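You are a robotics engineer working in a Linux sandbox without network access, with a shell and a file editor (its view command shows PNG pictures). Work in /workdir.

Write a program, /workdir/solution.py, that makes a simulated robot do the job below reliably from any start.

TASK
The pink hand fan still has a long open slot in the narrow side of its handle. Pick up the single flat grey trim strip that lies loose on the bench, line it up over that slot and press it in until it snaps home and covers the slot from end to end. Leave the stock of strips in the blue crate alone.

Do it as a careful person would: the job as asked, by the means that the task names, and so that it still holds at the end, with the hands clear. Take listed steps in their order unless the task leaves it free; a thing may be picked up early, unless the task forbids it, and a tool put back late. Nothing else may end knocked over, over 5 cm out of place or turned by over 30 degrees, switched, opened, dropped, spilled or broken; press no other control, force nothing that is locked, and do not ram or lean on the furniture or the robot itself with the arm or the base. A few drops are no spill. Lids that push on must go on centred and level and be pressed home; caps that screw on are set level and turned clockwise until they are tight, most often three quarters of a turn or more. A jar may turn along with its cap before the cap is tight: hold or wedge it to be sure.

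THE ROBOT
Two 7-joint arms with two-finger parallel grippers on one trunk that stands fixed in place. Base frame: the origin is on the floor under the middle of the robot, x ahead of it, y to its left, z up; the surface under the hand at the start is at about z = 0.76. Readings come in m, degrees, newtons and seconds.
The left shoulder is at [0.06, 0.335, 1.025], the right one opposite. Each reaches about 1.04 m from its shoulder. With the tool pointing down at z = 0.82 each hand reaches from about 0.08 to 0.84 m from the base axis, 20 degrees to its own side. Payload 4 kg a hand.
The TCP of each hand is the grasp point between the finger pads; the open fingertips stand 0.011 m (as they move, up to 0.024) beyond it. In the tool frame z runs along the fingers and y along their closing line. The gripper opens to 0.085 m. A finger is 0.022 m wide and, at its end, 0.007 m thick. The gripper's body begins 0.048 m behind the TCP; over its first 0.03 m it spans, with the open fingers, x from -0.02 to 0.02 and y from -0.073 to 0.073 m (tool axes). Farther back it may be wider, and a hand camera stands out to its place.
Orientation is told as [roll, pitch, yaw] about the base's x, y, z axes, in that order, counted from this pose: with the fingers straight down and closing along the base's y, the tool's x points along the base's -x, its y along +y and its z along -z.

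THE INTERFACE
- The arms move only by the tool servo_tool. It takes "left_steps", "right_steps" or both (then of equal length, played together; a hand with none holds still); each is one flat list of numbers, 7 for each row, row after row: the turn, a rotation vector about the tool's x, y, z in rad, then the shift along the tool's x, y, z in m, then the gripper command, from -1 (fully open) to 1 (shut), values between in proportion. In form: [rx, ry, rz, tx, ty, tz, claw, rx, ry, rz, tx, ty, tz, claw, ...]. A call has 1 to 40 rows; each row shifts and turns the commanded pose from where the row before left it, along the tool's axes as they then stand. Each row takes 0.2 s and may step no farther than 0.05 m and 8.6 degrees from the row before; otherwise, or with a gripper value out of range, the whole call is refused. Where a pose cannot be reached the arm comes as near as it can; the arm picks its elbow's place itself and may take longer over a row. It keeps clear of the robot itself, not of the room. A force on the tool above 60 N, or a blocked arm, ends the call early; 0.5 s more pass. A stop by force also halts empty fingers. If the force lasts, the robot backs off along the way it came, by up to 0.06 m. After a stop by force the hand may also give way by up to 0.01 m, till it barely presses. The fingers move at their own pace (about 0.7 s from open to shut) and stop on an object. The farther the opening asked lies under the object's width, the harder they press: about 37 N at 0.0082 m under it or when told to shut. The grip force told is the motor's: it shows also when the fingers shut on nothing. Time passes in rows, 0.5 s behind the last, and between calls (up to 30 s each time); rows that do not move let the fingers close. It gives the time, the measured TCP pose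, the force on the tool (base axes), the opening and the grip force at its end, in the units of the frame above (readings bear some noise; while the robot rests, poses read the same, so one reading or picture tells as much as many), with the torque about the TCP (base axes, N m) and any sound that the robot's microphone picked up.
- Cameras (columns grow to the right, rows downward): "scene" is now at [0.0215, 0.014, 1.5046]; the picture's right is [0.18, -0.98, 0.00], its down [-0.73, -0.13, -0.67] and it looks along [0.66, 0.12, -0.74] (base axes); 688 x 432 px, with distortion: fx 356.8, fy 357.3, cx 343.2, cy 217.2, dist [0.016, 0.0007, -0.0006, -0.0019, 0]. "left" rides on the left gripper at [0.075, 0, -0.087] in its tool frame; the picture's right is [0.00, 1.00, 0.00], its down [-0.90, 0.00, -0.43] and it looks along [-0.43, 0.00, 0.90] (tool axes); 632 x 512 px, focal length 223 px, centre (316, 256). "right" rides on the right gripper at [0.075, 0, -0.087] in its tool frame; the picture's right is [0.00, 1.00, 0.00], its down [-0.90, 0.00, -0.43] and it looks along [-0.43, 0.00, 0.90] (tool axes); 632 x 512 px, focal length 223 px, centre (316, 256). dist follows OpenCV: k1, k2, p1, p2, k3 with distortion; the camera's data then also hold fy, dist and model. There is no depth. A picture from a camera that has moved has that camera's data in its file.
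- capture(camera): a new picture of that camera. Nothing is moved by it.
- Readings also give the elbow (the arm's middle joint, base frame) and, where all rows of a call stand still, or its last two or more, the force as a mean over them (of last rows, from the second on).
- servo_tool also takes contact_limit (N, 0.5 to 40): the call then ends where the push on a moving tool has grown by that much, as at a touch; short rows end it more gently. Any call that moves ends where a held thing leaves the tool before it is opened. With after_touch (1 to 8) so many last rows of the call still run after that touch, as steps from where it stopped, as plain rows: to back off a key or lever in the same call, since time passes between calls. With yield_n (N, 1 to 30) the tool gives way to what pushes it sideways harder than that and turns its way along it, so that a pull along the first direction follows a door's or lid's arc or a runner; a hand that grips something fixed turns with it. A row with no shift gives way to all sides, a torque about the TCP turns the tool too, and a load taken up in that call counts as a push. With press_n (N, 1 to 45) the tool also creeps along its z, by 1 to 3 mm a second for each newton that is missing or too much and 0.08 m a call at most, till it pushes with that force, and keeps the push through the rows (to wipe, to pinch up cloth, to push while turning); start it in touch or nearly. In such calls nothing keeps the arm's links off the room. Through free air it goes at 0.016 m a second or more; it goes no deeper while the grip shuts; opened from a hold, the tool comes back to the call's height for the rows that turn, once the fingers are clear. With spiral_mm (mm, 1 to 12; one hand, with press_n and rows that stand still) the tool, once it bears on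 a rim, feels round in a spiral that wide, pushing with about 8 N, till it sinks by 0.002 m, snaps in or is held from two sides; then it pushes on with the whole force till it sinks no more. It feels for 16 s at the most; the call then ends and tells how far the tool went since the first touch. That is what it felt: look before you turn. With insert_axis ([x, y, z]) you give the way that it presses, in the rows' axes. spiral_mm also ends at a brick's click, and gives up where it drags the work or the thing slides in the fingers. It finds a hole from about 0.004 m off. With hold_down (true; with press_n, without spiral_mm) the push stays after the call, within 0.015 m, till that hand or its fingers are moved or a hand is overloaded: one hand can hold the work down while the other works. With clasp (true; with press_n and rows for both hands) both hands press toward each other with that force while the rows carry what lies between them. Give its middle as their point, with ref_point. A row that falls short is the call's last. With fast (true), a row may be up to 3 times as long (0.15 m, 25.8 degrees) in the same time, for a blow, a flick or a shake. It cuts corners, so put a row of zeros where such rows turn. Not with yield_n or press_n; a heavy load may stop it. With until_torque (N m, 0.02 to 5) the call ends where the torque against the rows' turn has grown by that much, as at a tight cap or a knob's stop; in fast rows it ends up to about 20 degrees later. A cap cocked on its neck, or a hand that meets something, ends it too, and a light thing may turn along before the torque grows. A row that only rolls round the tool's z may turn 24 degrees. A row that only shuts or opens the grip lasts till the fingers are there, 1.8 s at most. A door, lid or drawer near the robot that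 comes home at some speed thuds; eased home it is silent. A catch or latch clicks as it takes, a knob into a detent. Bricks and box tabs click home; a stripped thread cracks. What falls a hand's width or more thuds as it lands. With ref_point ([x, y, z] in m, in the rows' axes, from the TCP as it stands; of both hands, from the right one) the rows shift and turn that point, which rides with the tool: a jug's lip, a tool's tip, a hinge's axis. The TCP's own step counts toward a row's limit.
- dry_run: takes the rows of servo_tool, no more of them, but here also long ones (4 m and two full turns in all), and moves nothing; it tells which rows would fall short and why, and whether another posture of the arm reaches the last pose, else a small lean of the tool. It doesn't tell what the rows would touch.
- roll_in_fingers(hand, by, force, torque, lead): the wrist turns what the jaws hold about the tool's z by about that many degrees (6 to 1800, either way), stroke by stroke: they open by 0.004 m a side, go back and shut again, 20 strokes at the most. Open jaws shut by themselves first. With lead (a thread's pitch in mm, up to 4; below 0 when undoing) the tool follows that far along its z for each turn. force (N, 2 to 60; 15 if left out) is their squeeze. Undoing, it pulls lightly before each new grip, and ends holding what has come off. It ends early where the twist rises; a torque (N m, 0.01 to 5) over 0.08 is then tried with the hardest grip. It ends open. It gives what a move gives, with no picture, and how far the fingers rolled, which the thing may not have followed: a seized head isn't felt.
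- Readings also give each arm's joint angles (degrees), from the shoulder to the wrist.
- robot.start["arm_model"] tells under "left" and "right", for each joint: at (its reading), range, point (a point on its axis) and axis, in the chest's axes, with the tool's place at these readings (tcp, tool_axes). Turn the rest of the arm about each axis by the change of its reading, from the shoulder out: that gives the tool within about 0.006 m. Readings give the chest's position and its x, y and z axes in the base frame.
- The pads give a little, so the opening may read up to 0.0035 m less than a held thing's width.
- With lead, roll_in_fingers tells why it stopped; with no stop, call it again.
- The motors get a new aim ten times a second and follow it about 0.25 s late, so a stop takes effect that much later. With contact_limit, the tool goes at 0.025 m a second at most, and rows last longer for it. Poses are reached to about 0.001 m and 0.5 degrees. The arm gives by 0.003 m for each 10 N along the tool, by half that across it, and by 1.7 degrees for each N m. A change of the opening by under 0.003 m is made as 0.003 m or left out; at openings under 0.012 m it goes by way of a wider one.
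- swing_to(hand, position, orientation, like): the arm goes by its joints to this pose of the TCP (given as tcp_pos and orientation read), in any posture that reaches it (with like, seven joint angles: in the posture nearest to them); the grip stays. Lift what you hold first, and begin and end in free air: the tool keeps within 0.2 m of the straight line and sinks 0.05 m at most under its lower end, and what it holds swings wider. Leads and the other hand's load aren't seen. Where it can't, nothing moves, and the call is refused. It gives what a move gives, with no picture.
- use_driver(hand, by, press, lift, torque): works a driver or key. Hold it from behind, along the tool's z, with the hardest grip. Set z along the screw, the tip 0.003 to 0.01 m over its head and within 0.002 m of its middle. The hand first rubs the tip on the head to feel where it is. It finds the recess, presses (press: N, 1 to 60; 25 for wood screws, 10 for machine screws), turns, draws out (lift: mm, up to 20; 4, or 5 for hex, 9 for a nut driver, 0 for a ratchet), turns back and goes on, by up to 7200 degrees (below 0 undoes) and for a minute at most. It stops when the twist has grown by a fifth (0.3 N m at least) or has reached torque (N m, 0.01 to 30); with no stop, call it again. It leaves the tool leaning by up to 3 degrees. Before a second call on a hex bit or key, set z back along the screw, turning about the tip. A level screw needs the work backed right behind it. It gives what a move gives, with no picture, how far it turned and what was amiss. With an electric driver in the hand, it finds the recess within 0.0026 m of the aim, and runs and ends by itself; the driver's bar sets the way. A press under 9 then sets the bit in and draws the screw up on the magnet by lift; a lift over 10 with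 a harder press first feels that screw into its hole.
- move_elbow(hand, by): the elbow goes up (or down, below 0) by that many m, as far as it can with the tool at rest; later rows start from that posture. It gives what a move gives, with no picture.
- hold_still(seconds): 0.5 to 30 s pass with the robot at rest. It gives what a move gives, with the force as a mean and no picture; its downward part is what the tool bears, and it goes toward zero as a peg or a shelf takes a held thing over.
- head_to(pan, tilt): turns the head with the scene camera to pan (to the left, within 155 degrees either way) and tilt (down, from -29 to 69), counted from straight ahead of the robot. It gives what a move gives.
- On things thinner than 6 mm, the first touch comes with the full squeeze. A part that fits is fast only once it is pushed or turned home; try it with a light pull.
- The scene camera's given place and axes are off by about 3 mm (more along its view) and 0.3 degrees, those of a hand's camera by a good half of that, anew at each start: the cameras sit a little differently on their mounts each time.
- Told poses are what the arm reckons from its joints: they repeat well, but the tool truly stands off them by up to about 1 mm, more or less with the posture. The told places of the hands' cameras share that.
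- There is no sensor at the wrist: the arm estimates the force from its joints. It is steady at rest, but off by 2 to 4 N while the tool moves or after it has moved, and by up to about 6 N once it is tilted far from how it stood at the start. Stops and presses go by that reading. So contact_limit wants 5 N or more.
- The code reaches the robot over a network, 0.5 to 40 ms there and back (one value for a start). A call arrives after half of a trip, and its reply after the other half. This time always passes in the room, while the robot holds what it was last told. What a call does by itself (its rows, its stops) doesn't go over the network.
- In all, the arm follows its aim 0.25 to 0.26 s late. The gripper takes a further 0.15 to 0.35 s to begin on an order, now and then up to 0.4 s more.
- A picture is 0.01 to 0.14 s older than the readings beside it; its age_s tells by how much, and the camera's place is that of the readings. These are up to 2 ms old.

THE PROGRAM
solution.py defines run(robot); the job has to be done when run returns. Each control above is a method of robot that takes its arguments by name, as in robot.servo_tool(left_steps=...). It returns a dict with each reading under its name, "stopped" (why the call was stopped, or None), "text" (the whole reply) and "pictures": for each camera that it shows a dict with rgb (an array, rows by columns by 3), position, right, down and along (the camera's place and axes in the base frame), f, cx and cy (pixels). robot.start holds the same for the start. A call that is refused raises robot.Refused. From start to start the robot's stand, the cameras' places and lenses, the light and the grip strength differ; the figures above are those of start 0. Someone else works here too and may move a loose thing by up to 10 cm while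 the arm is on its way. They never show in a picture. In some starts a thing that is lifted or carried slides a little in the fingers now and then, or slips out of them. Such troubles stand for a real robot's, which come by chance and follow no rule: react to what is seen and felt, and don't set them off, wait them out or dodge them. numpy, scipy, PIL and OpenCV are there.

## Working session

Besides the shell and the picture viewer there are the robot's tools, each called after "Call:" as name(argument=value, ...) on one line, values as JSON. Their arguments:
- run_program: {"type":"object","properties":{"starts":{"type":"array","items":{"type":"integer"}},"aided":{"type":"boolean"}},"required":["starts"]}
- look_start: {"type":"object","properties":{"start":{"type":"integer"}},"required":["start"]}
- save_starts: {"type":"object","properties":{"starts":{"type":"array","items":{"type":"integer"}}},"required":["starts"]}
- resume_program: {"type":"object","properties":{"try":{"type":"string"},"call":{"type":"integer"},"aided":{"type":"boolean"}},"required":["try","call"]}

Start 0 reads:
t: 0.0
left_tcp_pos: [0.5145, 0.1756, 1.0444]
left_orientation: [-0.1, 0.0, 0.1]
left_wrist_force: [0.0, 0.0, 0.0]
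left_ft_torque: [0.0, 0.0, 0.0]
left_grip_width: 0.0852
left_grasp_force: 0.0
left_joint angles: [-4.1, 28.5, -37.9, 75.3, 17.2, 81.8, 147.1]
left_elbow: [0.2559, 0.3511, 1.3961]
right_tcp_pos: [0.5057, -0.1992, 1.0164]
right_orientation: [0.0, 0.0, 0.0]
right_wrist_force: [0.0, 0.0, 0.0]
right_ft_torque: [0.0, 0.0, 0.0]
right_grip_width: 0.0852
right_grasp_force: 0.1
right_joint angles: [-16.2, 32.5, -54.9, 82.0, 26.6, 79.1, 140.6]
right_elbow: [0.271, -0.4001, 1.3821]
chest position: [0.0, 0.0, 1.0247]
chest axes: [[1.0, -0.0002, 0.0], [0.0002, 1.0, 0.0], [0.0, 0.0, 1.0]]
head pan, tilt: [10.2, 48.1]
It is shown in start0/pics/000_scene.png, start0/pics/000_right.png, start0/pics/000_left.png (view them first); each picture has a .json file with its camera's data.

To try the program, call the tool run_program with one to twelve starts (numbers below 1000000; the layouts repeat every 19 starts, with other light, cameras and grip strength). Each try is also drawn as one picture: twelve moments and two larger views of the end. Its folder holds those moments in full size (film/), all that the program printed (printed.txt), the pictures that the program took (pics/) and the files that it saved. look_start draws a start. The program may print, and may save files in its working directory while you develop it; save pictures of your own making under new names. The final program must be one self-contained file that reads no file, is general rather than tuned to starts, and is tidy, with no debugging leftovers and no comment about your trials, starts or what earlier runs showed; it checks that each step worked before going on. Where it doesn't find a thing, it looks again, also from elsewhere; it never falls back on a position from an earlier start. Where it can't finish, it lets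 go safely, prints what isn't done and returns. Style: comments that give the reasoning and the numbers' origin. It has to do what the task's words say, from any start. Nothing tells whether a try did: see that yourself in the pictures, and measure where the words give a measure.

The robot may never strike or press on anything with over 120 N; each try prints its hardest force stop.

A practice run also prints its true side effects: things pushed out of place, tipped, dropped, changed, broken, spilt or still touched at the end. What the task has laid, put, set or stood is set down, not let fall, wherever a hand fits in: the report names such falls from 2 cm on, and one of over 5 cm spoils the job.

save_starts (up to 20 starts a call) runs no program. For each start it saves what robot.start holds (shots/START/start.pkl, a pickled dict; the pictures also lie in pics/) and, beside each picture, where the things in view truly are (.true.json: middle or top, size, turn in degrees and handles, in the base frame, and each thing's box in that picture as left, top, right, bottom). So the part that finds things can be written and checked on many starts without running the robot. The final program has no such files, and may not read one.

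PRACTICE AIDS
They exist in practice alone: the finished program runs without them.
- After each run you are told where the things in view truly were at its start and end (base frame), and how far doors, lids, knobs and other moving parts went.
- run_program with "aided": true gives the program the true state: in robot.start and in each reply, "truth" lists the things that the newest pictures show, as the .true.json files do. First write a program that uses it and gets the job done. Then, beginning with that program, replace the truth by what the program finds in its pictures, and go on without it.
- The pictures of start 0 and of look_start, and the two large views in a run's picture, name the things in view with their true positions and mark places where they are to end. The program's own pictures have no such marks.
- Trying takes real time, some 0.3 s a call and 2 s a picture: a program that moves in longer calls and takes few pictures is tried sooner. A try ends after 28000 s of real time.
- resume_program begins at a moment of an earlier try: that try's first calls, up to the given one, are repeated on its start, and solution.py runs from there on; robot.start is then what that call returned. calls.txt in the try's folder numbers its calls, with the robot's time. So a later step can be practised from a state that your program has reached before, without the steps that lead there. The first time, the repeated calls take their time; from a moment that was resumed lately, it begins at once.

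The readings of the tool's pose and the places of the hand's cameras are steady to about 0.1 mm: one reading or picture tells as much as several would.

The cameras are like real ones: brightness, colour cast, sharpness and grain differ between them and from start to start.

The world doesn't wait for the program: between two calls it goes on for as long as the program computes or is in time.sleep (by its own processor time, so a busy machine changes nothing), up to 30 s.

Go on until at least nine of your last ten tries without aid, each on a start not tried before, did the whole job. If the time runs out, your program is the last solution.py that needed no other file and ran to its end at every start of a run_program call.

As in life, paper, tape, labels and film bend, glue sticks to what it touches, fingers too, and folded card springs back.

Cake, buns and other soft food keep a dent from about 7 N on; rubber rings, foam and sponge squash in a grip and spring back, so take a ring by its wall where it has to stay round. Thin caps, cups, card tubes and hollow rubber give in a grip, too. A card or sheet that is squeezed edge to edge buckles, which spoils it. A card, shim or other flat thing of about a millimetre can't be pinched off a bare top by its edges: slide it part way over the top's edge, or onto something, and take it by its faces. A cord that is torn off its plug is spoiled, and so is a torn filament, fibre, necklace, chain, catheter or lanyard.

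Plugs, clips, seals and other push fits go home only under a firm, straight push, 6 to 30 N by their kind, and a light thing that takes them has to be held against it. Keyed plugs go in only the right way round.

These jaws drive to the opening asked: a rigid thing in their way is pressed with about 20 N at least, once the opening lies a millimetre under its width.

```bash
cd /workdir; ls -laR . | head -50; cat start0/pics/*.json; nproc; python3 -c "import cv2, scipy, numpy; print(cv2.__version__, scipy.__version__, numpy.__version__)"
```

```text
.:
total 16
drwxr-xr-x  4 agent agent 4096 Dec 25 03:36 .
drwxr-xr-x 22 root  root  4096 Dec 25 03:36 ..
drwxr-xr-x  2 agent agent 4096 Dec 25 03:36 pics
drwxr-xr-x  3 agent agent 4096 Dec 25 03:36 start0

./pics:
total 8
drwxr-xr-x 2 agent agent 4096 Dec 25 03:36 .
drwxr-xr-x 4 agent agent 4096 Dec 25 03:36 ..

./start0:
total 12
drwxr-xr-x 3 agent agent 4096 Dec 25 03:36 .
drwxr-xr-x 4 agent agent 4096 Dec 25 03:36 ..
drwxr-xr-x 2 agent agent 4096 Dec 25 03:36 pics

./start0/pics:
total 1192
drwxr-xr-x 2 agent agent   4096 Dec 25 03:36 .
drwxr-xr-x 3 agent agent   4096 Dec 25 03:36 ..
-rw-r--r-- 1 agent agent    196 Jan  1  1970 000_left.json
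-rw-r--r-- 1 agent agent 403892 Jan  1  1970 000_left.png
-rw-r--r-- 1 agent agent    198 Jan  1  1970 000_right.json
-rw-r--r-- 1 agent agent 399127 Jan  1  1970 000_right.png
-rw-r--r-- 1 agent agent    274 Jan  1  1970 000_scene.json
-rw-r--r-- 1 agent agent 390102 Jan  1  1970 000_scene.png
{"position": [0.4389, 0.176, 1.1309], "right": [-0.0015, 1.0, -0.0016], "down": [0.9026, 0.0021, 0.4303], "along": [0.4304, -0.0008, -0.9026], "f": 223.0, "cx": 316.0, "cy": 256.0, "age_s": 0.036}{"position": [0.4311, -0.1981, 1.1028], "right": [0.0007, 1.0, -0.0008], "down": [0.9028, -0.0002, 0.4301], "along": [0.4301, -0.0011, -0.9028], "f": 223.0, "cx": 316.0, "cy": 256.0, "age_s": 0.038}{"position": [0.0215, 0.014, 1.5046], "right": [0.1774, -0.9841, 0.0], "down": [-0.7319, -0.132, -0.6685], "along": [0.6579, 0.1186, -0.7437], "f": 356.8, "cx": 343.2, "cy": 217.2, "fy": 357.3, "dist": [0.016, 0.0007, -0.0006, -0.0019, 0], "model": "radial", "age_s": 0.037}2
4.12.0 1.16.1 2.3.5
```

View /workdir/start0/pics/000_scene.png

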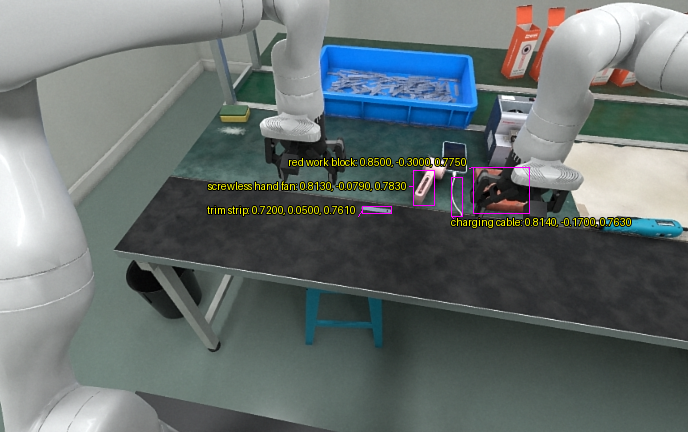

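View /workdir/start0/pics/000_right.png

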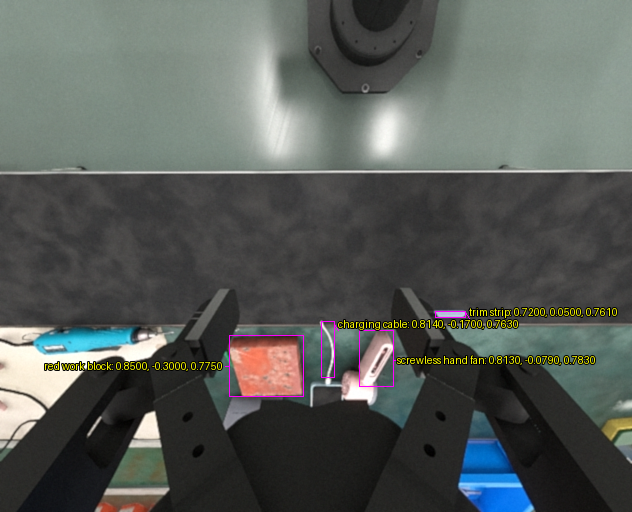

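View /workdir/start0/pics/000_left.png

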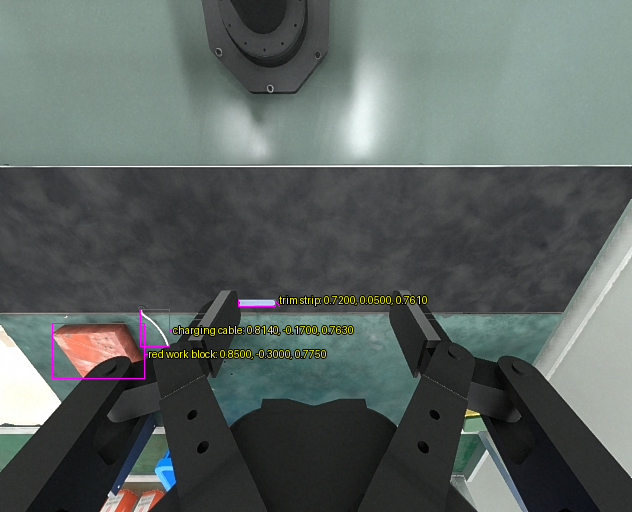

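Call:
save_starts(starts=[0,1,2,3,4,5,6,7,8,9,10,11,12,13,14,15,16,17,18])

```text
shots/0: start.pkl, pics/000_scene.true.json, pics/000_right.true.json, pics/000_left.true.json
shots/1: start.pkl, pics/000_scene.true.json, pics/000_right.true.json, pics/000_left.true.json
shots/2: start.pkl, pics/000_scene.true.json, pics/000_right.true.json, pics/000_left.true.json
shots/3: start.pkl, pics/000_scene.true.json, pics/000_right.true.json, pics/000_left.true.json
shots/4: start.pkl, pics/000_scene.true.json, pics/000_right.true.json, pics/000_left.true.json
shots/5: start.pkl, pics/000_scene.true.json, pics/000_right.true.json, pics/000_left.true.json
shots/6: start.pkl, pics/000_scene.true.json, pics/000_right.true.json, pics/000_left.true.json
shots/7: start.pkl, pics/000_scene.true.json, pics/000_right.true.json, pics/000_left.true.json
shots/8: start.pkl, pics/000_scene.true.json, pics/000_right.true.json, pics/000_left.true.json
shots/9: start.pkl, pics/000_scene.true.json, pics/000_right.true.json, pics/000_left.true.json
shots/10: start.pkl, pics/000_scene.true.json, pics/000_right.true.json, pics/000_left.true.json
shots/11: start.pkl, pics/000_scene.true.json, pics/000_right.true.json, pics/000_left.true.json
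shots/12: start.pkl, pics/000_scene.true.json, pics/000_right.true.json, pics/000_left.true.json
shots/13: start.pkl, pics/000_scene.true.json, pics/000_right.true.json, pics/000_left.true.json
shots/14: start.pkl, pics/000_scene.true.json, pics/000_right.true.json, pics/000_left.true.json
shots/15: start.pkl, pics/000_scene.true.json, pics/000_right.true.json, pics/000_left.true.json
shots/16: start.pkl, pics/000_scene.true.json, pics/000_right.true.json, pics/000_left.true.json
shots/17: start.pkl, pics/000_scene.true.json, pics/000_right.true.json, pics/000_left.true.json
shots/18: start.pkl, pics/000_scene.true.json, pics/000_right.true.json, pics/000_left.true.json
```

```bash
cd /workdir; ls shots/0 shots/0/pics; cat shots/0/pics/000_scene.true.json; echo; python3 -c "
import pickle,json
s=pickle.load(open('shots/0/start.pkl','rb'))
for k,v in s.items():
    if k=='pictures':
        for c,p in v.items(): print(c,{a:(b if a!='rgb' else b.shape) for a,b in p.items()})
    else: print(k,':',v)
for i in range(19):
    t=json.load(open(f'shots/{i}/pics/000_scene.true.json'))
    s=pickle.load(open(f'shots/{i}/start.pkl','rb'))
    print(i, s['left_tcp_pos'], s['right_tcp_pos'], s.get('head pan, tilt'))
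    for o in (t if isinstance(t,list) else t.get('things',t)): print('   ',o)
"
```

```text
shots/0:
pics
start.pkl

shots/0/pics:
000_left.json
000_left.png
000_left.true.json
000_right.json
000_right.png
000_right.true.json
000_scene.json
000_scene.png
000_scene.true.json
{"time_s": 0.0, "things": [{"name": "screwless hand fan", "centre": [0.813, -0.079, 0.783], "size": [0.113, 0.024, 0.04], "yaw": -18.0, "tilt": 3, "foot_top_z": [0.76, 0.806], "box": [413, 170, 434, 205]}, {"name": "trim strip", "centre": [0.72, 0.05, 0.761], "size": [0.085, 0.014, 0.002], "yaw": -90.0, "tilt": 0, "foot_top_z": [0.76, 0.762], "box": [362, 206, 391, 213]}, {"name": "charging cable", "centre": [0.814, -0.17, 0.763], "corners": [[0.894, -0.171, 0.765], [0.894, -0.171, 0.765], [0.736, -0.188, 0.764], [0.736, -0.188, 0.764]], "top_z": 0.767, "box": [451, 177, 462, 216]}, {"name": "red work block", "centre": [0.85, -0.3, 0.775], "size": [0.135, 0.151, 0.03], "yaw": -88.0, "tilt": 0, "foot_top_z": [0.76, 0.79], "box": [473, 167, 529, 213]}]}
stopped : None
text : t: 0.0
left_tcp_pos: [0.5145, 0.1756, 1.0444]
left_orientation: [-0.1, 0.0, 0.1]
left_wrist_force: [0.0, 0.0, 0.0]
left_ft_torque: [0.0, 0.0, 0.0]
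left_grip_width: 0.0852
left_grasp_force: 0.0
left_joint angles: [-4.1, 28.5, -37.9, 75.3, 17.2, 81.8, 147.1]
left_elbow: [0.2559, 0.3511, 1.3961]
right_tcp_pos: [0.5057, -0.1992, 1.0164]
right_orientation: [0.0, 0.0, 0.0]
right_wrist_force: [0.0, 0.0, 0.0]
right_ft_torque: [0.0, 0.0, 0.0]
right_grip_width: 0.0852
right_grasp_force: 0.1
right_joint angles: [-16.2, 32.5, -54.9, 82.0, 26.6, 79.1, 140.6]
right_elbow: [0.271, -0.4001, 1.3821]
chest position: [0.0, 0.0, 1.0247]
chest axes: [[1.0, -0.0002, 0.0], [0.0002, 1.0, 0.0], [0.0, 0.0, 1.0]]
head pan, tilt: [10.2, 48.1]
t : 0.0
left_tcp_pos : [0.5145, 0.1756, 1.0444]
left_orientation : [-0.1, 0.0, 0.1]
left_wrist_force : [0.0, 0.0, 0.0]
left_ft_torque : [0.0, 0.0, 0.0]
left_grip_width : 0.0852
left_grasp_force : 0.0
left_joint angles : [-4.1, 28.5, -37.9, 75.3, 17.2, 81.8, 147.1]
left_elbow : [0.2559, 0.3511, 1.3961]
right_tcp_pos : [0.5057, -0.1992, 1.0164]
right_orientation : [0.0, 0.0, 0.0]
right_wrist_force : [0.0, 0.0, 0.0]
right_ft_torque : [0.0, 0.0, 0.0]
right_grip_width : 0.0852
right_grasp_force : 0.1
right_joint angles : [-16.2, 32.5, -54.9, 82.0, 26.6, 79.1, 140.6]
right_elbow : [0.271, -0.4001, 1.3821]
chest position : [0.0, 0.0, 1.0247]
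chest axes : [[1.0, -0.0002, 0.0], [0.0002, 1.0, 0.0], [0.0, 0.0, 1.0]]
head pan, tilt : [10.2, 48.1]
scene {'position': array([0.0215, 0.014 , 1.5046]), 'right': array([ 0.1774, -0.9841,  0.    ]), 'down': array([-0.7319, -0.132 , -0.6685]), 'along': array([ 0.6579,  0.1186, -0.7437]), 'f': 356.8, 'cx': 343.2, 'cy': 217.2, 'fy': 357.3, 'dist': array([ 0.016 ,  0.0007, -0.0006, -0.0019,  0.    ]), 'model': 'radial', 'age_s': 0.037, 'rgb': (432, 688, 3)}
right {'position': array([ 0.4311, -0.1981,  1.1028]), 'right': array([ 7.e-04,  1.e+00, -8.e-04]), 'down': array([ 9.028e-01, -2.000e-04,  4.301e-01]), 'along': array([ 0.4301, -0.0011, -0.9028]), 'f': 223.0, 'cx': 316.0, 'cy': 256.0, 'age_s': 0.038, 'rgb': (512, 632, 3)}
left {'position': array([0.4389, 0.176 , 1.1309]), 'right': array([-0.0015,  1.    , -0.0016]), 'down': array([0.9026, 0.0021, 0.4303]), 'along': array([ 4.304e-01, -8.000e-04, -9.026e-01]), 'f': 223.0, 'cx': 316.0, 'cy': 256.0, 'age_s': 0.036, 'rgb': (512, 632, 3)}
arm_model : {'left': {'at': [-4.06, 28.48, -37.92, 75.32, 17.15, 81.82, 147.06], 'range': [[-175.0, 175.0], [-126.0, 126.0], [-175.0, 175.0], [2.0, 145.0], [-175.0, 175.0], [-117.0, 117.0], [-175.0, 175.0]], 'point': [[0.06, 0.33, -0.1284], [0.0596, 0.3354, 0.0], [0.1593, 0.3488, 0.1849], [0.2563, 0.3507, 0.3717], [0.4265, 0.2335, 0.3441], [0.5145, 0.1764, 0.3292], [0.5144, 0.176, 0.1617]], 'axis': [[0.0, 0.0, -1.0], [-0.0707, 0.9975, 0.0], [0.4757, 0.0337, 0.879], [0.4831, 0.8251, -0.2931], [0.8316, -0.5371, -0.1412], [0.5423, 0.8402, -0.0012], [0.0002, -0.0016, -1.0]], 'slides': [False, False, False, False, False, False, False], 'tcp': [0.5145, 0.1758, 0.0197], 'tool_axes': [[-1.0, -0.0016, -0.0002], [-0.0016, 1.0, -0.0016], [0.0002, -0.0016, -1.0]]}, 'right': {'at': [-16.19, 32.52, -54.91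, 82.01, 26.62, 79.14, 140.56], 'range': [[-175.0, 175.0], [-126.0, 126.0], [-175.0, 175.0], [2.0, 145.0], [-175.0, 175.0], [-117.0, 117.0], [-175.0, 175.0]], 'point': [[0.06, -0.33, -0.1284], [0.0585, -0.3352, 0.0], [0.1653, -0.3728, 0.1774], [0.2708, -0.3996, 0.3576], [0.4257, -0.2649, 0.321], [0.506, -0.1988, 0.301], [0.5058, -0.1987, 0.1335]], 'axis': [[0.0, 0.0, 1.0], [0.2789, 0.9603, 0.0], [-0.5163, 0.1499, -0.8432], [-0.5022, 0.7445, 0.4399], [-0.7587, -0.6234, 0.1889], [-0.6348, 0.7726, -0.0002], [0.0004, 0.0005, 1.0]], 'slides': [False, False, False, False, False, False, False], 'tcp': [0.5057, -0.1988, -0.0085], 'tool_axes': [[-1.0, 0.0005, 0.0004], [0.0005, 1.0, -0.0005], [-0.0004, -0.0005, -1.0]]}}
0 [0.5145, 0.1756, 1.0444] [0.5057, -0.1992, 1.0164] [10.2, 48.1]
    {'name': 'screwless hand fan', 'centre': [0.813, -0.079, 0.783], 'size': [0.113, 0.024, 0.04], 'yaw': -18.0, 'tilt': 3, 'foot_top_z': [0.76, 0.806], 'box': [413, 170, 434, 205]}
    {'name': 'trim strip', 'centre': [0.72, 0.05, 0.761], 'size': [0.085, 0.014, 0.002], 'yaw': -90.0, 'tilt': 0, 'foot_top_z': [0.76, 0.762], 'box': [362, 206, 391, 213]}
    {'name': 'charging cable', 'centre': [0.814, -0.17, 0.763], 'corners': [[0.894, -0.171, 0.765], [0.894, -0.171, 0.765], [0.736, -0.188, 0.764], [0.736, -0.188, 0.764]], 'top_z': 0.767, 'box': [451, 177, 462, 216]}
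    {'name': 'red work block', 'centre': [0.85, -0.3, 0.775], 'size': [0.135, 0.151, 0.03], 'yaw': -88.0, 'tilt': 0, 'foot_top_z': [0.76, 0.79], 'box': [473, 167, 529, 213]}
1 [0.494, 0.2276, 1.0464] [0.4932, -0.2287, 1.0214] [17.3, 40.6]
    {'name': 'screwless hand fan', 'centre': [0.713, -0.079, 0.783], 'size': [0.113, 0.024, 0.04], 'yaw': -18.0, 'tilt': 3, 'foot_top_z': [0.76, 0.806], 'box': [437, 252, 460, 288]}
    {'name': 'charging cable', 'centre': [0.714, -0.17, 0.763], 'corners': [[0.794, -0.171, 0.765], [0.794, -0.171, 0.765], [0.636, -0.188, 0.764], [0.636, -0.188, 0.764]], 'top_z': 0.767, 'box': [477, 260, 488, 304]}
    {'name': 'trim strip', 'centre': [0.62, 0.05, 0.761], 'size': [0.085, 0.014, 0.002], 'yaw': -90.0, 'tilt': 0, 'foot_top_z': [0.76, 0.762], 'box': [383, 283, 413, 294]}
    {'name': 'red work block', 'centre': [0.75, -0.3, 0.775], 'size': [0.135, 0.151, 0.03], 'yaw': -88.0, 'tilt': 0, 'foot_top_z': [0.76, 0.79], 'box': [501, 253, 564, 309]}
    {'name': 'small screwdriver', 'centre': [0.791, -0.375, 0.764], 'size': [0.01, 0.009, 0.155], 'yaw': -78.0, 'tilt': 90, 'foot_top_z': [0.76, 0.769], 'box': [559, 284, 569, 301]}
    {'name': 'fan head', 'centre': [0.797, -0.106, 0.788], 'handles': [[0.798, -0.106, 0.788]], 'moves': 'turns', 'axis': [0.05, -0.02, -1.0], 'pivot': [0.759, -0.093, 0.786], 'now': 0.0, 'shut_open': [0.0, 80.0], 'box': [447, 237, 473, 261]}
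    {'name': 'driver bit', 'centre': [0.653, -0.511, 0.777], 'moves': 'turns', 'axis': [-0.08, 1.0, -0.01], 'pivot': [0.652, -0.506, 0.777], 'now': -0.0, 'shut_open': [0.0, 360.0], 'box': [614, 327, 637, 333]}
    {'name': 'charging plug', 'centre': [0.81, -0.171, 0.765], 'size': [0.01, 0.006, 0.028], 'yaw': -91.0, 'tilt': 90, 'foot_top_z': [0.762, 0.768], 'box': [479, 254, 483, 260]}
2 [0.4379, 0.1407, 1.0833] [0.5104, -0.1874, 1.01] [7.5, 33.3]
    {'name': 'screwless hand fan', 'centre': [0.763, -0.079, 0.783], 'size': [0.113, 0.024, 0.04], 'yaw': -18.0, 'tilt': 3, 'foot_top_z': [0.76, 0.806], 'box': [393, 273, 410, 307]}
    {'name': 'charging cable', 'centre': [0.764, -0.17, 0.763], 'corners': [[0.844, -0.171, 0.765], [0.844, -0.171, 0.765], [0.686, -0.188, 0.764], [0.686, -0.188, 0.764]], 'top_z': 0.767, 'box': [426, 279, 440, 318]}
    {'name': 'trim strip', 'centre': [0.67, 0.05, 0.761], 'size': [0.085, 0.014, 0.002], 'yaw': -90.0, 'tilt': 0, 'foot_top_z': [0.76, 0.762], 'box': [344, 311, 372, 318]}
    {'name': 'red work block', 'centre': [0.8, -0.3, 0.775], 'size': [0.135, 0.151, 0.03], 'yaw': -88.0, 'tilt': 0, 'foot_top_z': [0.76, 0.79], 'box': [447, 270, 486, 312]}
    {'name': 'fan head', 'centre': [0.847, -0.106, 0.788], 'handles': [[0.848, -0.106, 0.788]], 'moves': 'turns', 'axis': [0.05, -0.02, -1.0], 'pivot': [0.809, -0.093, 0.786], 'now': 0.0, 'shut_open': [0.0, 80.0], 'box': [398, 261, 421, 281]}
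    {'name': 'charging plug', 'centre': [0.86, -0.171, 0.765], 'size': [0.01, 0.006, 0.028], 'yaw': -91.0, 'tilt': 90, 'foot_top_z': [0.762, 0.768]}
    {'name': 'driver bit', 'centre': [0.703, -0.511, 0.777], 'moves': 'turns', 'axis': [-0.08, 1.0, -0.01], 'pivot': [0.702, -0.506, 0.777], 'now': -0.0, 'shut_open': [0.0, 360.0], 'box': [542, 321, 560, 325]}
3 [0.4351, 0.1496, 1.0545] [0.4699, -0.2729, 1.0272] [15.6, 30.7]
    {'name': 'screwless hand fan', 'centre': [0.813, -0.079, 0.783], 'size': [0.113, 0.024, 0.04], 'yaw': -18.0, 'tilt': 3, 'foot_top_z': [0.76, 0.806], 'box': [421, 277, 439, 306]}
    {'name': 'trim strip', 'centre': [0.72, 0.05, 0.761], 'size': [0.085, 0.014, 0.002], 'yaw': -90.0, 'tilt': 0, 'foot_top_z': [0.76, 0.762], 'box': [379, 303, 403, 311]}
    {'name': 'charging cable', 'centre': [0.814, -0.17, 0.763], 'corners': [[0.894, -0.171, 0.765], [0.894, -0.171, 0.765], [0.736, -0.188, 0.764], [0.736, -0.188, 0.764]], 'top_z': 0.767, 'box': [453, 284, 463, 319]}
    {'name': 'driver bit', 'centre': [0.753, -0.511, 0.777], 'moves': 'turns', 'axis': [-0.08, 1.0, -0.01], 'pivot': [0.752, -0.506, 0.777], 'now': -0.0, 'shut_open': [0.0, 360.0]}
4 [0.4941, 0.2269, 1.0397] [0.4177, -0.1929, 1.0775] [17.1, 50.8]
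    {'name': 'screwless hand fan', 'centre': [0.713, -0.079, 0.783], 'size': [0.113, 0.024, 0.04], 'yaw': -18.0, 'tilt': 3, 'foot_top_z': [0.76, 0.806], 'box': [429, 189, 452, 221]}
    {'name': 'trim strip', 'centre': [0.62, 0.05, 0.761], 'size': [0.085, 0.014, 0.002], 'yaw': -90.0, 'tilt': 0, 'foot_top_z': [0.76, 0.762], 'box': [380, 217, 407, 227]}
    {'name': 'charging cable', 'centre': [0.714, -0.17, 0.763], 'corners': [[0.794, -0.171, 0.765], [0.794, -0.171, 0.765], [0.636, -0.188, 0.764], [0.636, -0.188, 0.764]], 'top_z': 0.767, 'box': [466, 197, 474, 237]}
5 [0.5262, 0.1354, 0.9983] [0.4879, -0.2402, 1.05] [-19.7, 49.5]
    {'name': 'screwless hand fan', 'centre': [0.763, -0.079, 0.783], 'size': [0.113, 0.024, 0.04], 'yaw': -18.0, 'tilt': 3, 'foot_top_z': [0.76, 0.806], 'box': [277, 177, 288, 210]}
    {'name': 'trim strip', 'centre': [0.67, 0.05, 0.761], 'size': [0.085, 0.014, 0.002], 'yaw': -90.0, 'tilt': 0, 'foot_top_z': [0.76, 0.762], 'box': [235, 224, 263, 234]}
    {'name': 'charging cable', 'centre': [0.764, -0.17, 0.763], 'corners': [[0.844, -0.171, 0.765], [0.844, -0.171, 0.765], [0.686, -0.188, 0.764], [0.686, -0.188, 0.764]], 'top_z': 0.767, 'box': [304, 175, 322, 205]}
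    {'name': 'red work block', 'centre': [0.8, -0.3, 0.775], 'size': [0.135, 0.151, 0.03], 'yaw': -88.0, 'tilt': 0, 'foot_top_z': [0.76, 0.79], 'box': [317, 154, 368, 194]}
    {'name': 'driver bit', 'centre': [0.703, -0.511, 0.777], 'moves': 'turns', 'axis': [-0.08, 1.0, -0.01], 'pivot': [0.702, -0.506, 0.777], 'now': -0.0, 'shut_open': [0.0, 360.0], 'box': [399, 174, 411, 179]}
    {'name': 'small screwdriver', 'centre': [0.841, -0.375, 0.764], 'size': [0.01, 0.009, 0.155], 'yaw': -78.0, 'tilt': 90, 'foot_top_z': [0.76, 0.769], 'box': [361, 167, 370, 176]}
6 [0.507, 0.1951, 1.026] [0.4961, -0.2223, 1.0455] [-5.0, 28.8]
    {'name': 'screwless hand fan', 'centre': [0.813, -0.079, 0.783], 'size': [0.113, 0.024, 0.04], 'yaw': -18.0, 'tilt': 3, 'foot_top_z': [0.76, 0.806], 'box': [338, 271, 349, 298]}
    {'name': 'trim strip', 'centre': [0.72, 0.05, 0.761], 'size': [0.085, 0.014, 0.002], 'yaw': -90.0, 'tilt': 0, 'foot_top_z': [0.76, 0.762], 'box': [301, 306, 323, 311]}
    {'name': 'charging cable', 'centre': [0.814, -0.17, 0.763], 'corners': [[0.894, -0.171, 0.765], [0.894, -0.171, 0.765], [0.736, -0.188, 0.764], [0.736, -0.188, 0.764]], 'top_z': 0.767, 'box': [362, 273, 374, 300]}
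7 [0.4162, 0.1955, 1.0747] [0.4898, -0.2358, 0.9842] [-22.4, 39.5]
    {'name': 'screwless hand fan', 'centre': [0.713, -0.079, 0.783], 'size': [0.113, 0.024, 0.04], 'yaw': -18.0, 'tilt': 3, 'foot_top_z': [0.76, 0.806], 'box': [276, 243, 286, 276]}
    {'name': 'charging cable', 'centre': [0.714, -0.17, 0.763], 'corners': [[0.794, -0.171, 0.765], [0.794, -0.171, 0.765], [0.636, -0.188, 0.764], [0.636, -0.188, 0.764]], 'top_z': 0.767, 'box': [300, 241, 318, 269]}
    {'name': 'red work block', 'centre': [0.75, -0.3, 0.775], 'size': [0.135, 0.151, 0.03], 'yaw': -88.0, 'tilt': 0, 'foot_top_z': [0.76, 0.79], 'box': [313, 223, 356, 258]}
    {'name': 'small screwdriver', 'centre': [0.791, -0.375, 0.764], 'size': [0.01, 0.009, 0.155], 'yaw': -78.0, 'tilt': 90, 'foot_top_z': [0.76, 0.769]}
    {'name': 'driver bit', 'centre': [0.653, -0.511, 0.777], 'moves': 'turns', 'axis': [-0.08, 1.0, -0.01], 'pivot': [0.652, -0.506, 0.777], 'now': -0.0, 'shut_open': [0.0, 360.0]}
    {'name': 'trim strip', 'centre': [0.62, 0.05, 0.761], 'size': [0.085, 0.014, 0.002], 'yaw': -90.0, 'tilt': 0, 'foot_top_z': [0.76, 0.762], 'box': [235, 290, 262, 302]}
    {'name': 'fan head', 'centre': [0.797, -0.106, 0.788], 'handles': [[0.798, -0.106, 0.788]], 'moves': 'turns', 'axis': [0.05, -0.02, -1.0], 'pivot': [0.759, -0.093, 0.786], 'now': 0.0, 'shut_open': [0.0, 80.0], 'box': [274, 234, 293, 249]}
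    {'name': 'charging plug', 'centre': [0.81, -0.171, 0.765], 'size': [0.01, 0.006, 0.028], 'yaw': -91.0, 'tilt': 90, 'foot_top_z': [0.762, 0.768]}
8 [0.5174, 0.1658, 1.0243] [0.41, -0.2086, 1.0789] [-25.4, 38.5]
    {'name': 'screwless hand fan', 'centre': [0.763, -0.079, 0.783], 'size': [0.113, 0.024, 0.04], 'yaw': -18.0, 'tilt': 3, 'foot_top_z': [0.76, 0.806], 'box': [255, 245, 266, 277]}
    {'name': 'trim strip', 'centre': [0.67, 0.05, 0.761], 'size': [0.085, 0.014, 0.002], 'yaw': -90.0, 'tilt': 0, 'foot_top_z': [0.76, 0.762], 'box': [212, 293, 242, 306]}
9 [0.5003, 0.2121, 1.0462] [0.4953, -0.2239, 1.0258] [-9.5, 41.1]
    {'name': 'screwless hand fan', 'centre': [0.813, -0.079, 0.783], 'size': [0.113, 0.024, 0.04], 'yaw': -18.0, 'tilt': 3, 'foot_top_z': [0.76, 0.806], 'box': [321, 212, 333, 242]}
    {'name': 'trim strip', 'centre': [0.72, 0.05, 0.761], 'size': [0.085, 0.014, 0.002], 'yaw': -90.0, 'tilt': 0, 'foot_top_z': [0.76, 0.762], 'box': [281, 251, 306, 257]}
    {'name': 'charging cable', 'centre': [0.814, -0.17, 0.763], 'corners': [[0.894, -0.171, 0.765], [0.894, -0.171, 0.765], [0.736, -0.188, 0.764], [0.736, -0.188, 0.764]], 'top_z': 0.767, 'box': [348, 213, 361, 242]}
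    {'name': 'red work block', 'centre': [0.85, -0.3, 0.775], 'size': [0.135, 0.151, 0.03], 'yaw': -88.0, 'tilt': 0, 'foot_top_z': [0.76, 0.79], 'box': [362, 200, 407, 234]}
10 [0.4901, 0.2344, 1.0701] [0.4077, -0.213, 1.0902] [7.0, 55.7]
    {'name': 'screwless hand fan', 'centre': [0.713, -0.079, 0.783], 'size': [0.113, 0.024, 0.04], 'yaw': -18.0, 'tilt': 3, 'foot_top_z': [0.76, 0.806], 'box': [388, 148, 407, 182]}
    {'name': 'trim strip', 'centre': [0.62, 0.05, 0.761], 'size': [0.085, 0.014, 0.002], 'yaw': -90.0, 'tilt': 0, 'foot_top_z': [0.76, 0.762], 'box': [340, 185, 368, 191]}
11 [0.5142, 0.1757, 1.0156] [0.4735, -0.2673, 1.0421] [8.4, 37.8]
    {'name': 'screwless hand fan', 'centre': [0.763, -0.079, 0.783], 'size': [0.113, 0.024, 0.04], 'yaw': -18.0, 'tilt': 3, 'foot_top_z': [0.76, 0.806], 'box': [392, 244, 409, 275]}
    {'name': 'trim strip', 'centre': [0.67, 0.05, 0.761], 'size': [0.085, 0.014, 0.002], 'yaw': -90.0, 'tilt': 0, 'foot_top_z': [0.76, 0.762], 'box': [347, 277, 373, 284]}
    {'name': 'charging cable', 'centre': [0.764, -0.17, 0.763], 'corners': [[0.844, -0.171, 0.765], [0.844, -0.171, 0.765], [0.686, -0.188, 0.764], [0.686, -0.188, 0.764]], 'top_z': 0.767, 'box': [424, 250, 436, 284]}
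    {'name': 'red work block', 'centre': [0.8, -0.3, 0.775], 'size': [0.135, 0.151, 0.03], 'yaw': -88.0, 'tilt': 0, 'foot_top_z': [0.76, 0.79], 'box': [442, 241, 493, 281]}
    {'name': 'driver bit', 'centre': [0.703, -0.511, 0.777], 'moves': 'turns', 'axis': [-0.08, 1.0, -0.01], 'pivot': [0.702, -0.506, 0.777], 'now': -0.0, 'shut_open': [0.0, 360.0], 'box': [537, 289, 548, 292]}
    {'name': 'small screwdriver', 'centre': [0.841, -0.375, 0.764], 'size': [0.01, 0.009, 0.155], 'yaw': -78.0, 'tilt': 90, 'foot_top_z': [0.76, 0.769]}
12 [0.4925, 0.2312, 1.0111] [0.4827, -0.2497, 1.0538] [11.6, 42.2]
    {'name': 'screwless hand fan', 'centre': [0.813, -0.079, 0.783], 'size': [0.113, 0.024, 0.04], 'yaw': -18.0, 'tilt': 3, 'foot_top_z': [0.76, 0.806], 'box': [406, 214, 422, 243]}
    {'name': 'trim strip', 'centre': [0.72, 0.05, 0.761], 'size': [0.085, 0.014, 0.002], 'yaw': -90.0, 'tilt': 0, 'foot_top_z': [0.76, 0.762], 'box': [362, 243, 387, 250]}
    {'name': 'charging cable', 'centre': [0.814, -0.17, 0.763], 'corners': [[0.894, -0.171, 0.765], [0.894, -0.171, 0.765], [0.736, -0.188, 0.764], [0.736, -0.188, 0.764]], 'top_z': 0.767, 'box': [436, 220, 447, 253]}
13 [0.5156, 0.1711, 1.0169] [0.4081, -0.2104, 1.0815] [-18.9, 46.8]
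    {'name': 'screwless hand fan', 'centre': [0.713, -0.079, 0.783], 'size': [0.113, 0.024, 0.04], 'yaw': -18.0, 'tilt': 3, 'foot_top_z': [0.76, 0.806], 'box': [283, 201, 294, 236]}
    {'name': 'trim strip', 'centre': [0.62, 0.05, 0.761], 'size': [0.085, 0.014, 0.002], 'yaw': -90.0, 'tilt': 0, 'foot_top_z': [0.76, 0.762], 'box': [240, 250, 269, 261]}
    {'name': 'charging cable', 'centre': [0.714, -0.17, 0.763], 'corners': [[0.794, -0.171, 0.765], [0.794, -0.171, 0.765], [0.636, -0.188, 0.764], [0.636, -0.188, 0.764]], 'top_z': 0.767, 'box': [310, 200, 329, 231]}
14 [0.5027, 0.207, 0.9884] [0.4744, -0.265, 1.0044] [-5.8, 43.6]
    {'name': 'screwless hand fan', 'centre': [0.763, -0.078, 0.783], 'size': [0.113, 0.024, 0.04], 'yaw': -18.0, 'tilt': 3, 'foot_top_z': [0.76, 0.806], 'box': [338, 206, 349, 234]}
    {'name': 'trim strip', 'centre': [0.67, 0.05, 0.761], 'size': [0.085, 0.014, 0.002], 'yaw': -90.0, 'tilt': 0, 'foot_top_z': [0.76, 0.762], 'box': [300, 242, 323, 246]}
    {'name': 'charging cable', 'centre': [0.764, -0.17, 0.763], 'corners': [[0.845, -0.171, 0.765], [0.845, -0.171, 0.765], [0.686, -0.188, 0.764], [0.686, -0.188, 0.764]], 'top_z': 0.767, 'box': [363, 208, 374, 236]}
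    {'name': 'red work block', 'centre': [0.8, -0.3, 0.775], 'size': [0.135, 0.151, 0.03], 'yaw': -87.0, 'tilt': 0, 'foot_top_z': [0.76, 0.79], 'box': [376, 197, 417, 228]}
    {'name': 'small screwdriver', 'centre': [0.841, -0.374, 0.764], 'size': [0.01, 0.009, 0.155], 'yaw': -78.0, 'tilt': 90, 'foot_top_z': [0.76, 0.769]}
15 [0.5187, 0.161, 0.99] [0.4275, -0.1669, 1.0901] [12.5, 43.8]
    {'name': 'screwless hand fan', 'centre': [0.763, -0.078, 0.783], 'size': [0.113, 0.024, 0.04], 'yaw': -18.0, 'tilt': 3, 'foot_top_z': [0.76, 0.806], 'box': [419, 214, 440, 249]}
    {'name': 'trim strip', 'centre': [0.67, 0.05, 0.761], 'size': [0.085, 0.014, 0.002], 'yaw': -90.0, 'tilt': 0, 'foot_top_z': [0.76, 0.762], 'box': [366, 249, 396, 257]}
16 [0.4291, 0.1659, 1.0892] [0.5008, -0.2107, 0.9887] [-21.8, 39.9]
    {'name': 'screwless hand fan', 'centre': [0.763, -0.078, 0.783], 'size': [0.113, 0.024, 0.04], 'yaw': -18.0, 'tilt': 3, 'foot_top_z': [0.76, 0.806], 'box': [277, 231, 287, 261]}
    {'name': 'charging cable', 'centre': [0.764, -0.17, 0.763], 'corners': [[0.845, -0.171, 0.765], [0.845, -0.171, 0.765], [0.686, -0.188, 0.764], [0.686, -0.188, 0.764]], 'top_z': 0.767, 'box': [301, 229, 317, 255]}
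    {'name': 'red work block', 'centre': [0.8, -0.3, 0.775], 'size': [0.135, 0.151, 0.03], 'yaw': -87.0, 'tilt': 0, 'foot_top_z': [0.76, 0.79], 'box': [313, 214, 349, 245]}
    {'name': 'trim strip', 'centre': [0.67, 0.05, 0.761], 'size': [0.085, 0.014, 0.002], 'yaw': -90.0, 'tilt': 0, 'foot_top_z': [0.76, 0.762], 'box': [238, 274, 264, 284]}
    {'name': 'small screwdriver', 'centre': [0.841, -0.374, 0.764], 'size': [0.01, 0.009, 0.155], 'yaw': -78.0, 'tilt': 90, 'foot_top_z': [0.76, 0.769]}
    {'name': 'fan head', 'centre': [0.847, -0.106, 0.788], 'handles': [[0.848, -0.106, 0.788]], 'moves': 'turns', 'axis': [0.05, -0.02, -1.0], 'pivot': [0.809, -0.093, 0.786], 'now': 0.0, 'shut_open': [0.0, 80.0], 'box': [276, 221, 293, 236]}
    {'name': 'driver bit', 'centre': [0.703, -0.511, 0.777], 'moves': 'turns', 'axis': [-0.08, 1.0, -0.01], 'pivot': [0.703, -0.506, 0.777], 'now': -0.0, 'shut_open': [0.0, 360.0]}
    {'name': 'charging plug', 'centre': [0.86, -0.171, 0.765], 'size': [0.01, 0.006, 0.028], 'yaw': -91.0, 'tilt': 90, 'foot_top_z': [0.762, 0.768]}
17 [0.4361, 0.1457, 1.0645] [0.4251, -0.1763, 1.0902] [-5.9, 56.2]
    {'name': 'screwless hand fan', 'centre': [0.763, -0.078, 0.783], 'size': [0.113, 0.024, 0.04], 'yaw': -18.0, 'tilt': 3, 'foot_top_z': [0.76, 0.806], 'box': [335, 140, 346, 170]}
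    {'name': 'trim strip', 'centre': [0.67, 0.05, 0.761], 'size': [0.085, 0.014, 0.002], 'yaw': -90.0, 'tilt': 0, 'foot_top_z': [0.76, 0.762], 'box': [295, 178, 319, 183]}
18 [0.4975, 0.2183, 1.0168] [0.4843, -0.2459, 1.0774] [-25.1, 55.9]
    {'name': 'screwless hand fan', 'centre': [0.763, -0.079, 0.783], 'size': [0.113, 0.024, 0.04], 'yaw': -18.0, 'tilt': 3, 'foot_top_z': [0.76, 0.806], 'box': [255, 143, 266, 178]}
    {'name': 'trim strip', 'centre': [0.67, 0.05, 0.761], 'size': [0.085, 0.014, 0.002], 'yaw': -90.0, 'tilt': 0, 'foot_top_z': [0.76, 0.762], 'box': [217, 193, 244, 204]}
    {'name': 'charging cable', 'centre': [0.764, -0.17, 0.763], 'corners': [[0.844, -0.171, 0.765], [0.844, -0.171, 0.765], [0.686, -0.188, 0.764], [0.686, -0.188, 0.764]], 'top_z': 0.767, 'box': [280, 141, 301, 170]}
    {'name': 'red work block', 'centre': [0.8, -0.3, 0.775], 'size': [0.135, 0.151, 0.03], 'yaw': -88.0, 'tilt': 0, 'foot_top_z': [0.76, 0.79], 'box': [293, 117, 345, 159]}
```

```bash
cd /workdir; python3 -c "
import cv2, numpy as np
ims=[cv2.imread(f'shots/{i}/pics/000_scene.png') for i in range(19)]
for k,rng in enumerate([range(0,6),range(6,12),range(12,18)]):
    a=[ims[i] for i in rng]
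    cv2.imwrite(f'/tmp/sc{k}.png',np.vstack([np.hstack(a[j:j+2]) for j in (0,2,4)]))
a=cv2.imread('shots/1/pics/000_scene.png')[220:320,360:520]
b=cv2.imread('shots/0/pics/000_right.png')[300:420,320:480]
cv2.imwrite('/tmp/z.png',np.vstack([cv2.resize(a,None,fx=6,fy=6,interpolation=cv2.INTER_CUBIC),cv2.resize(b,None,fx=6,fy=6,interpolation=cv2.INTER_CUBIC)]))
"
```

```text
(no output)
```

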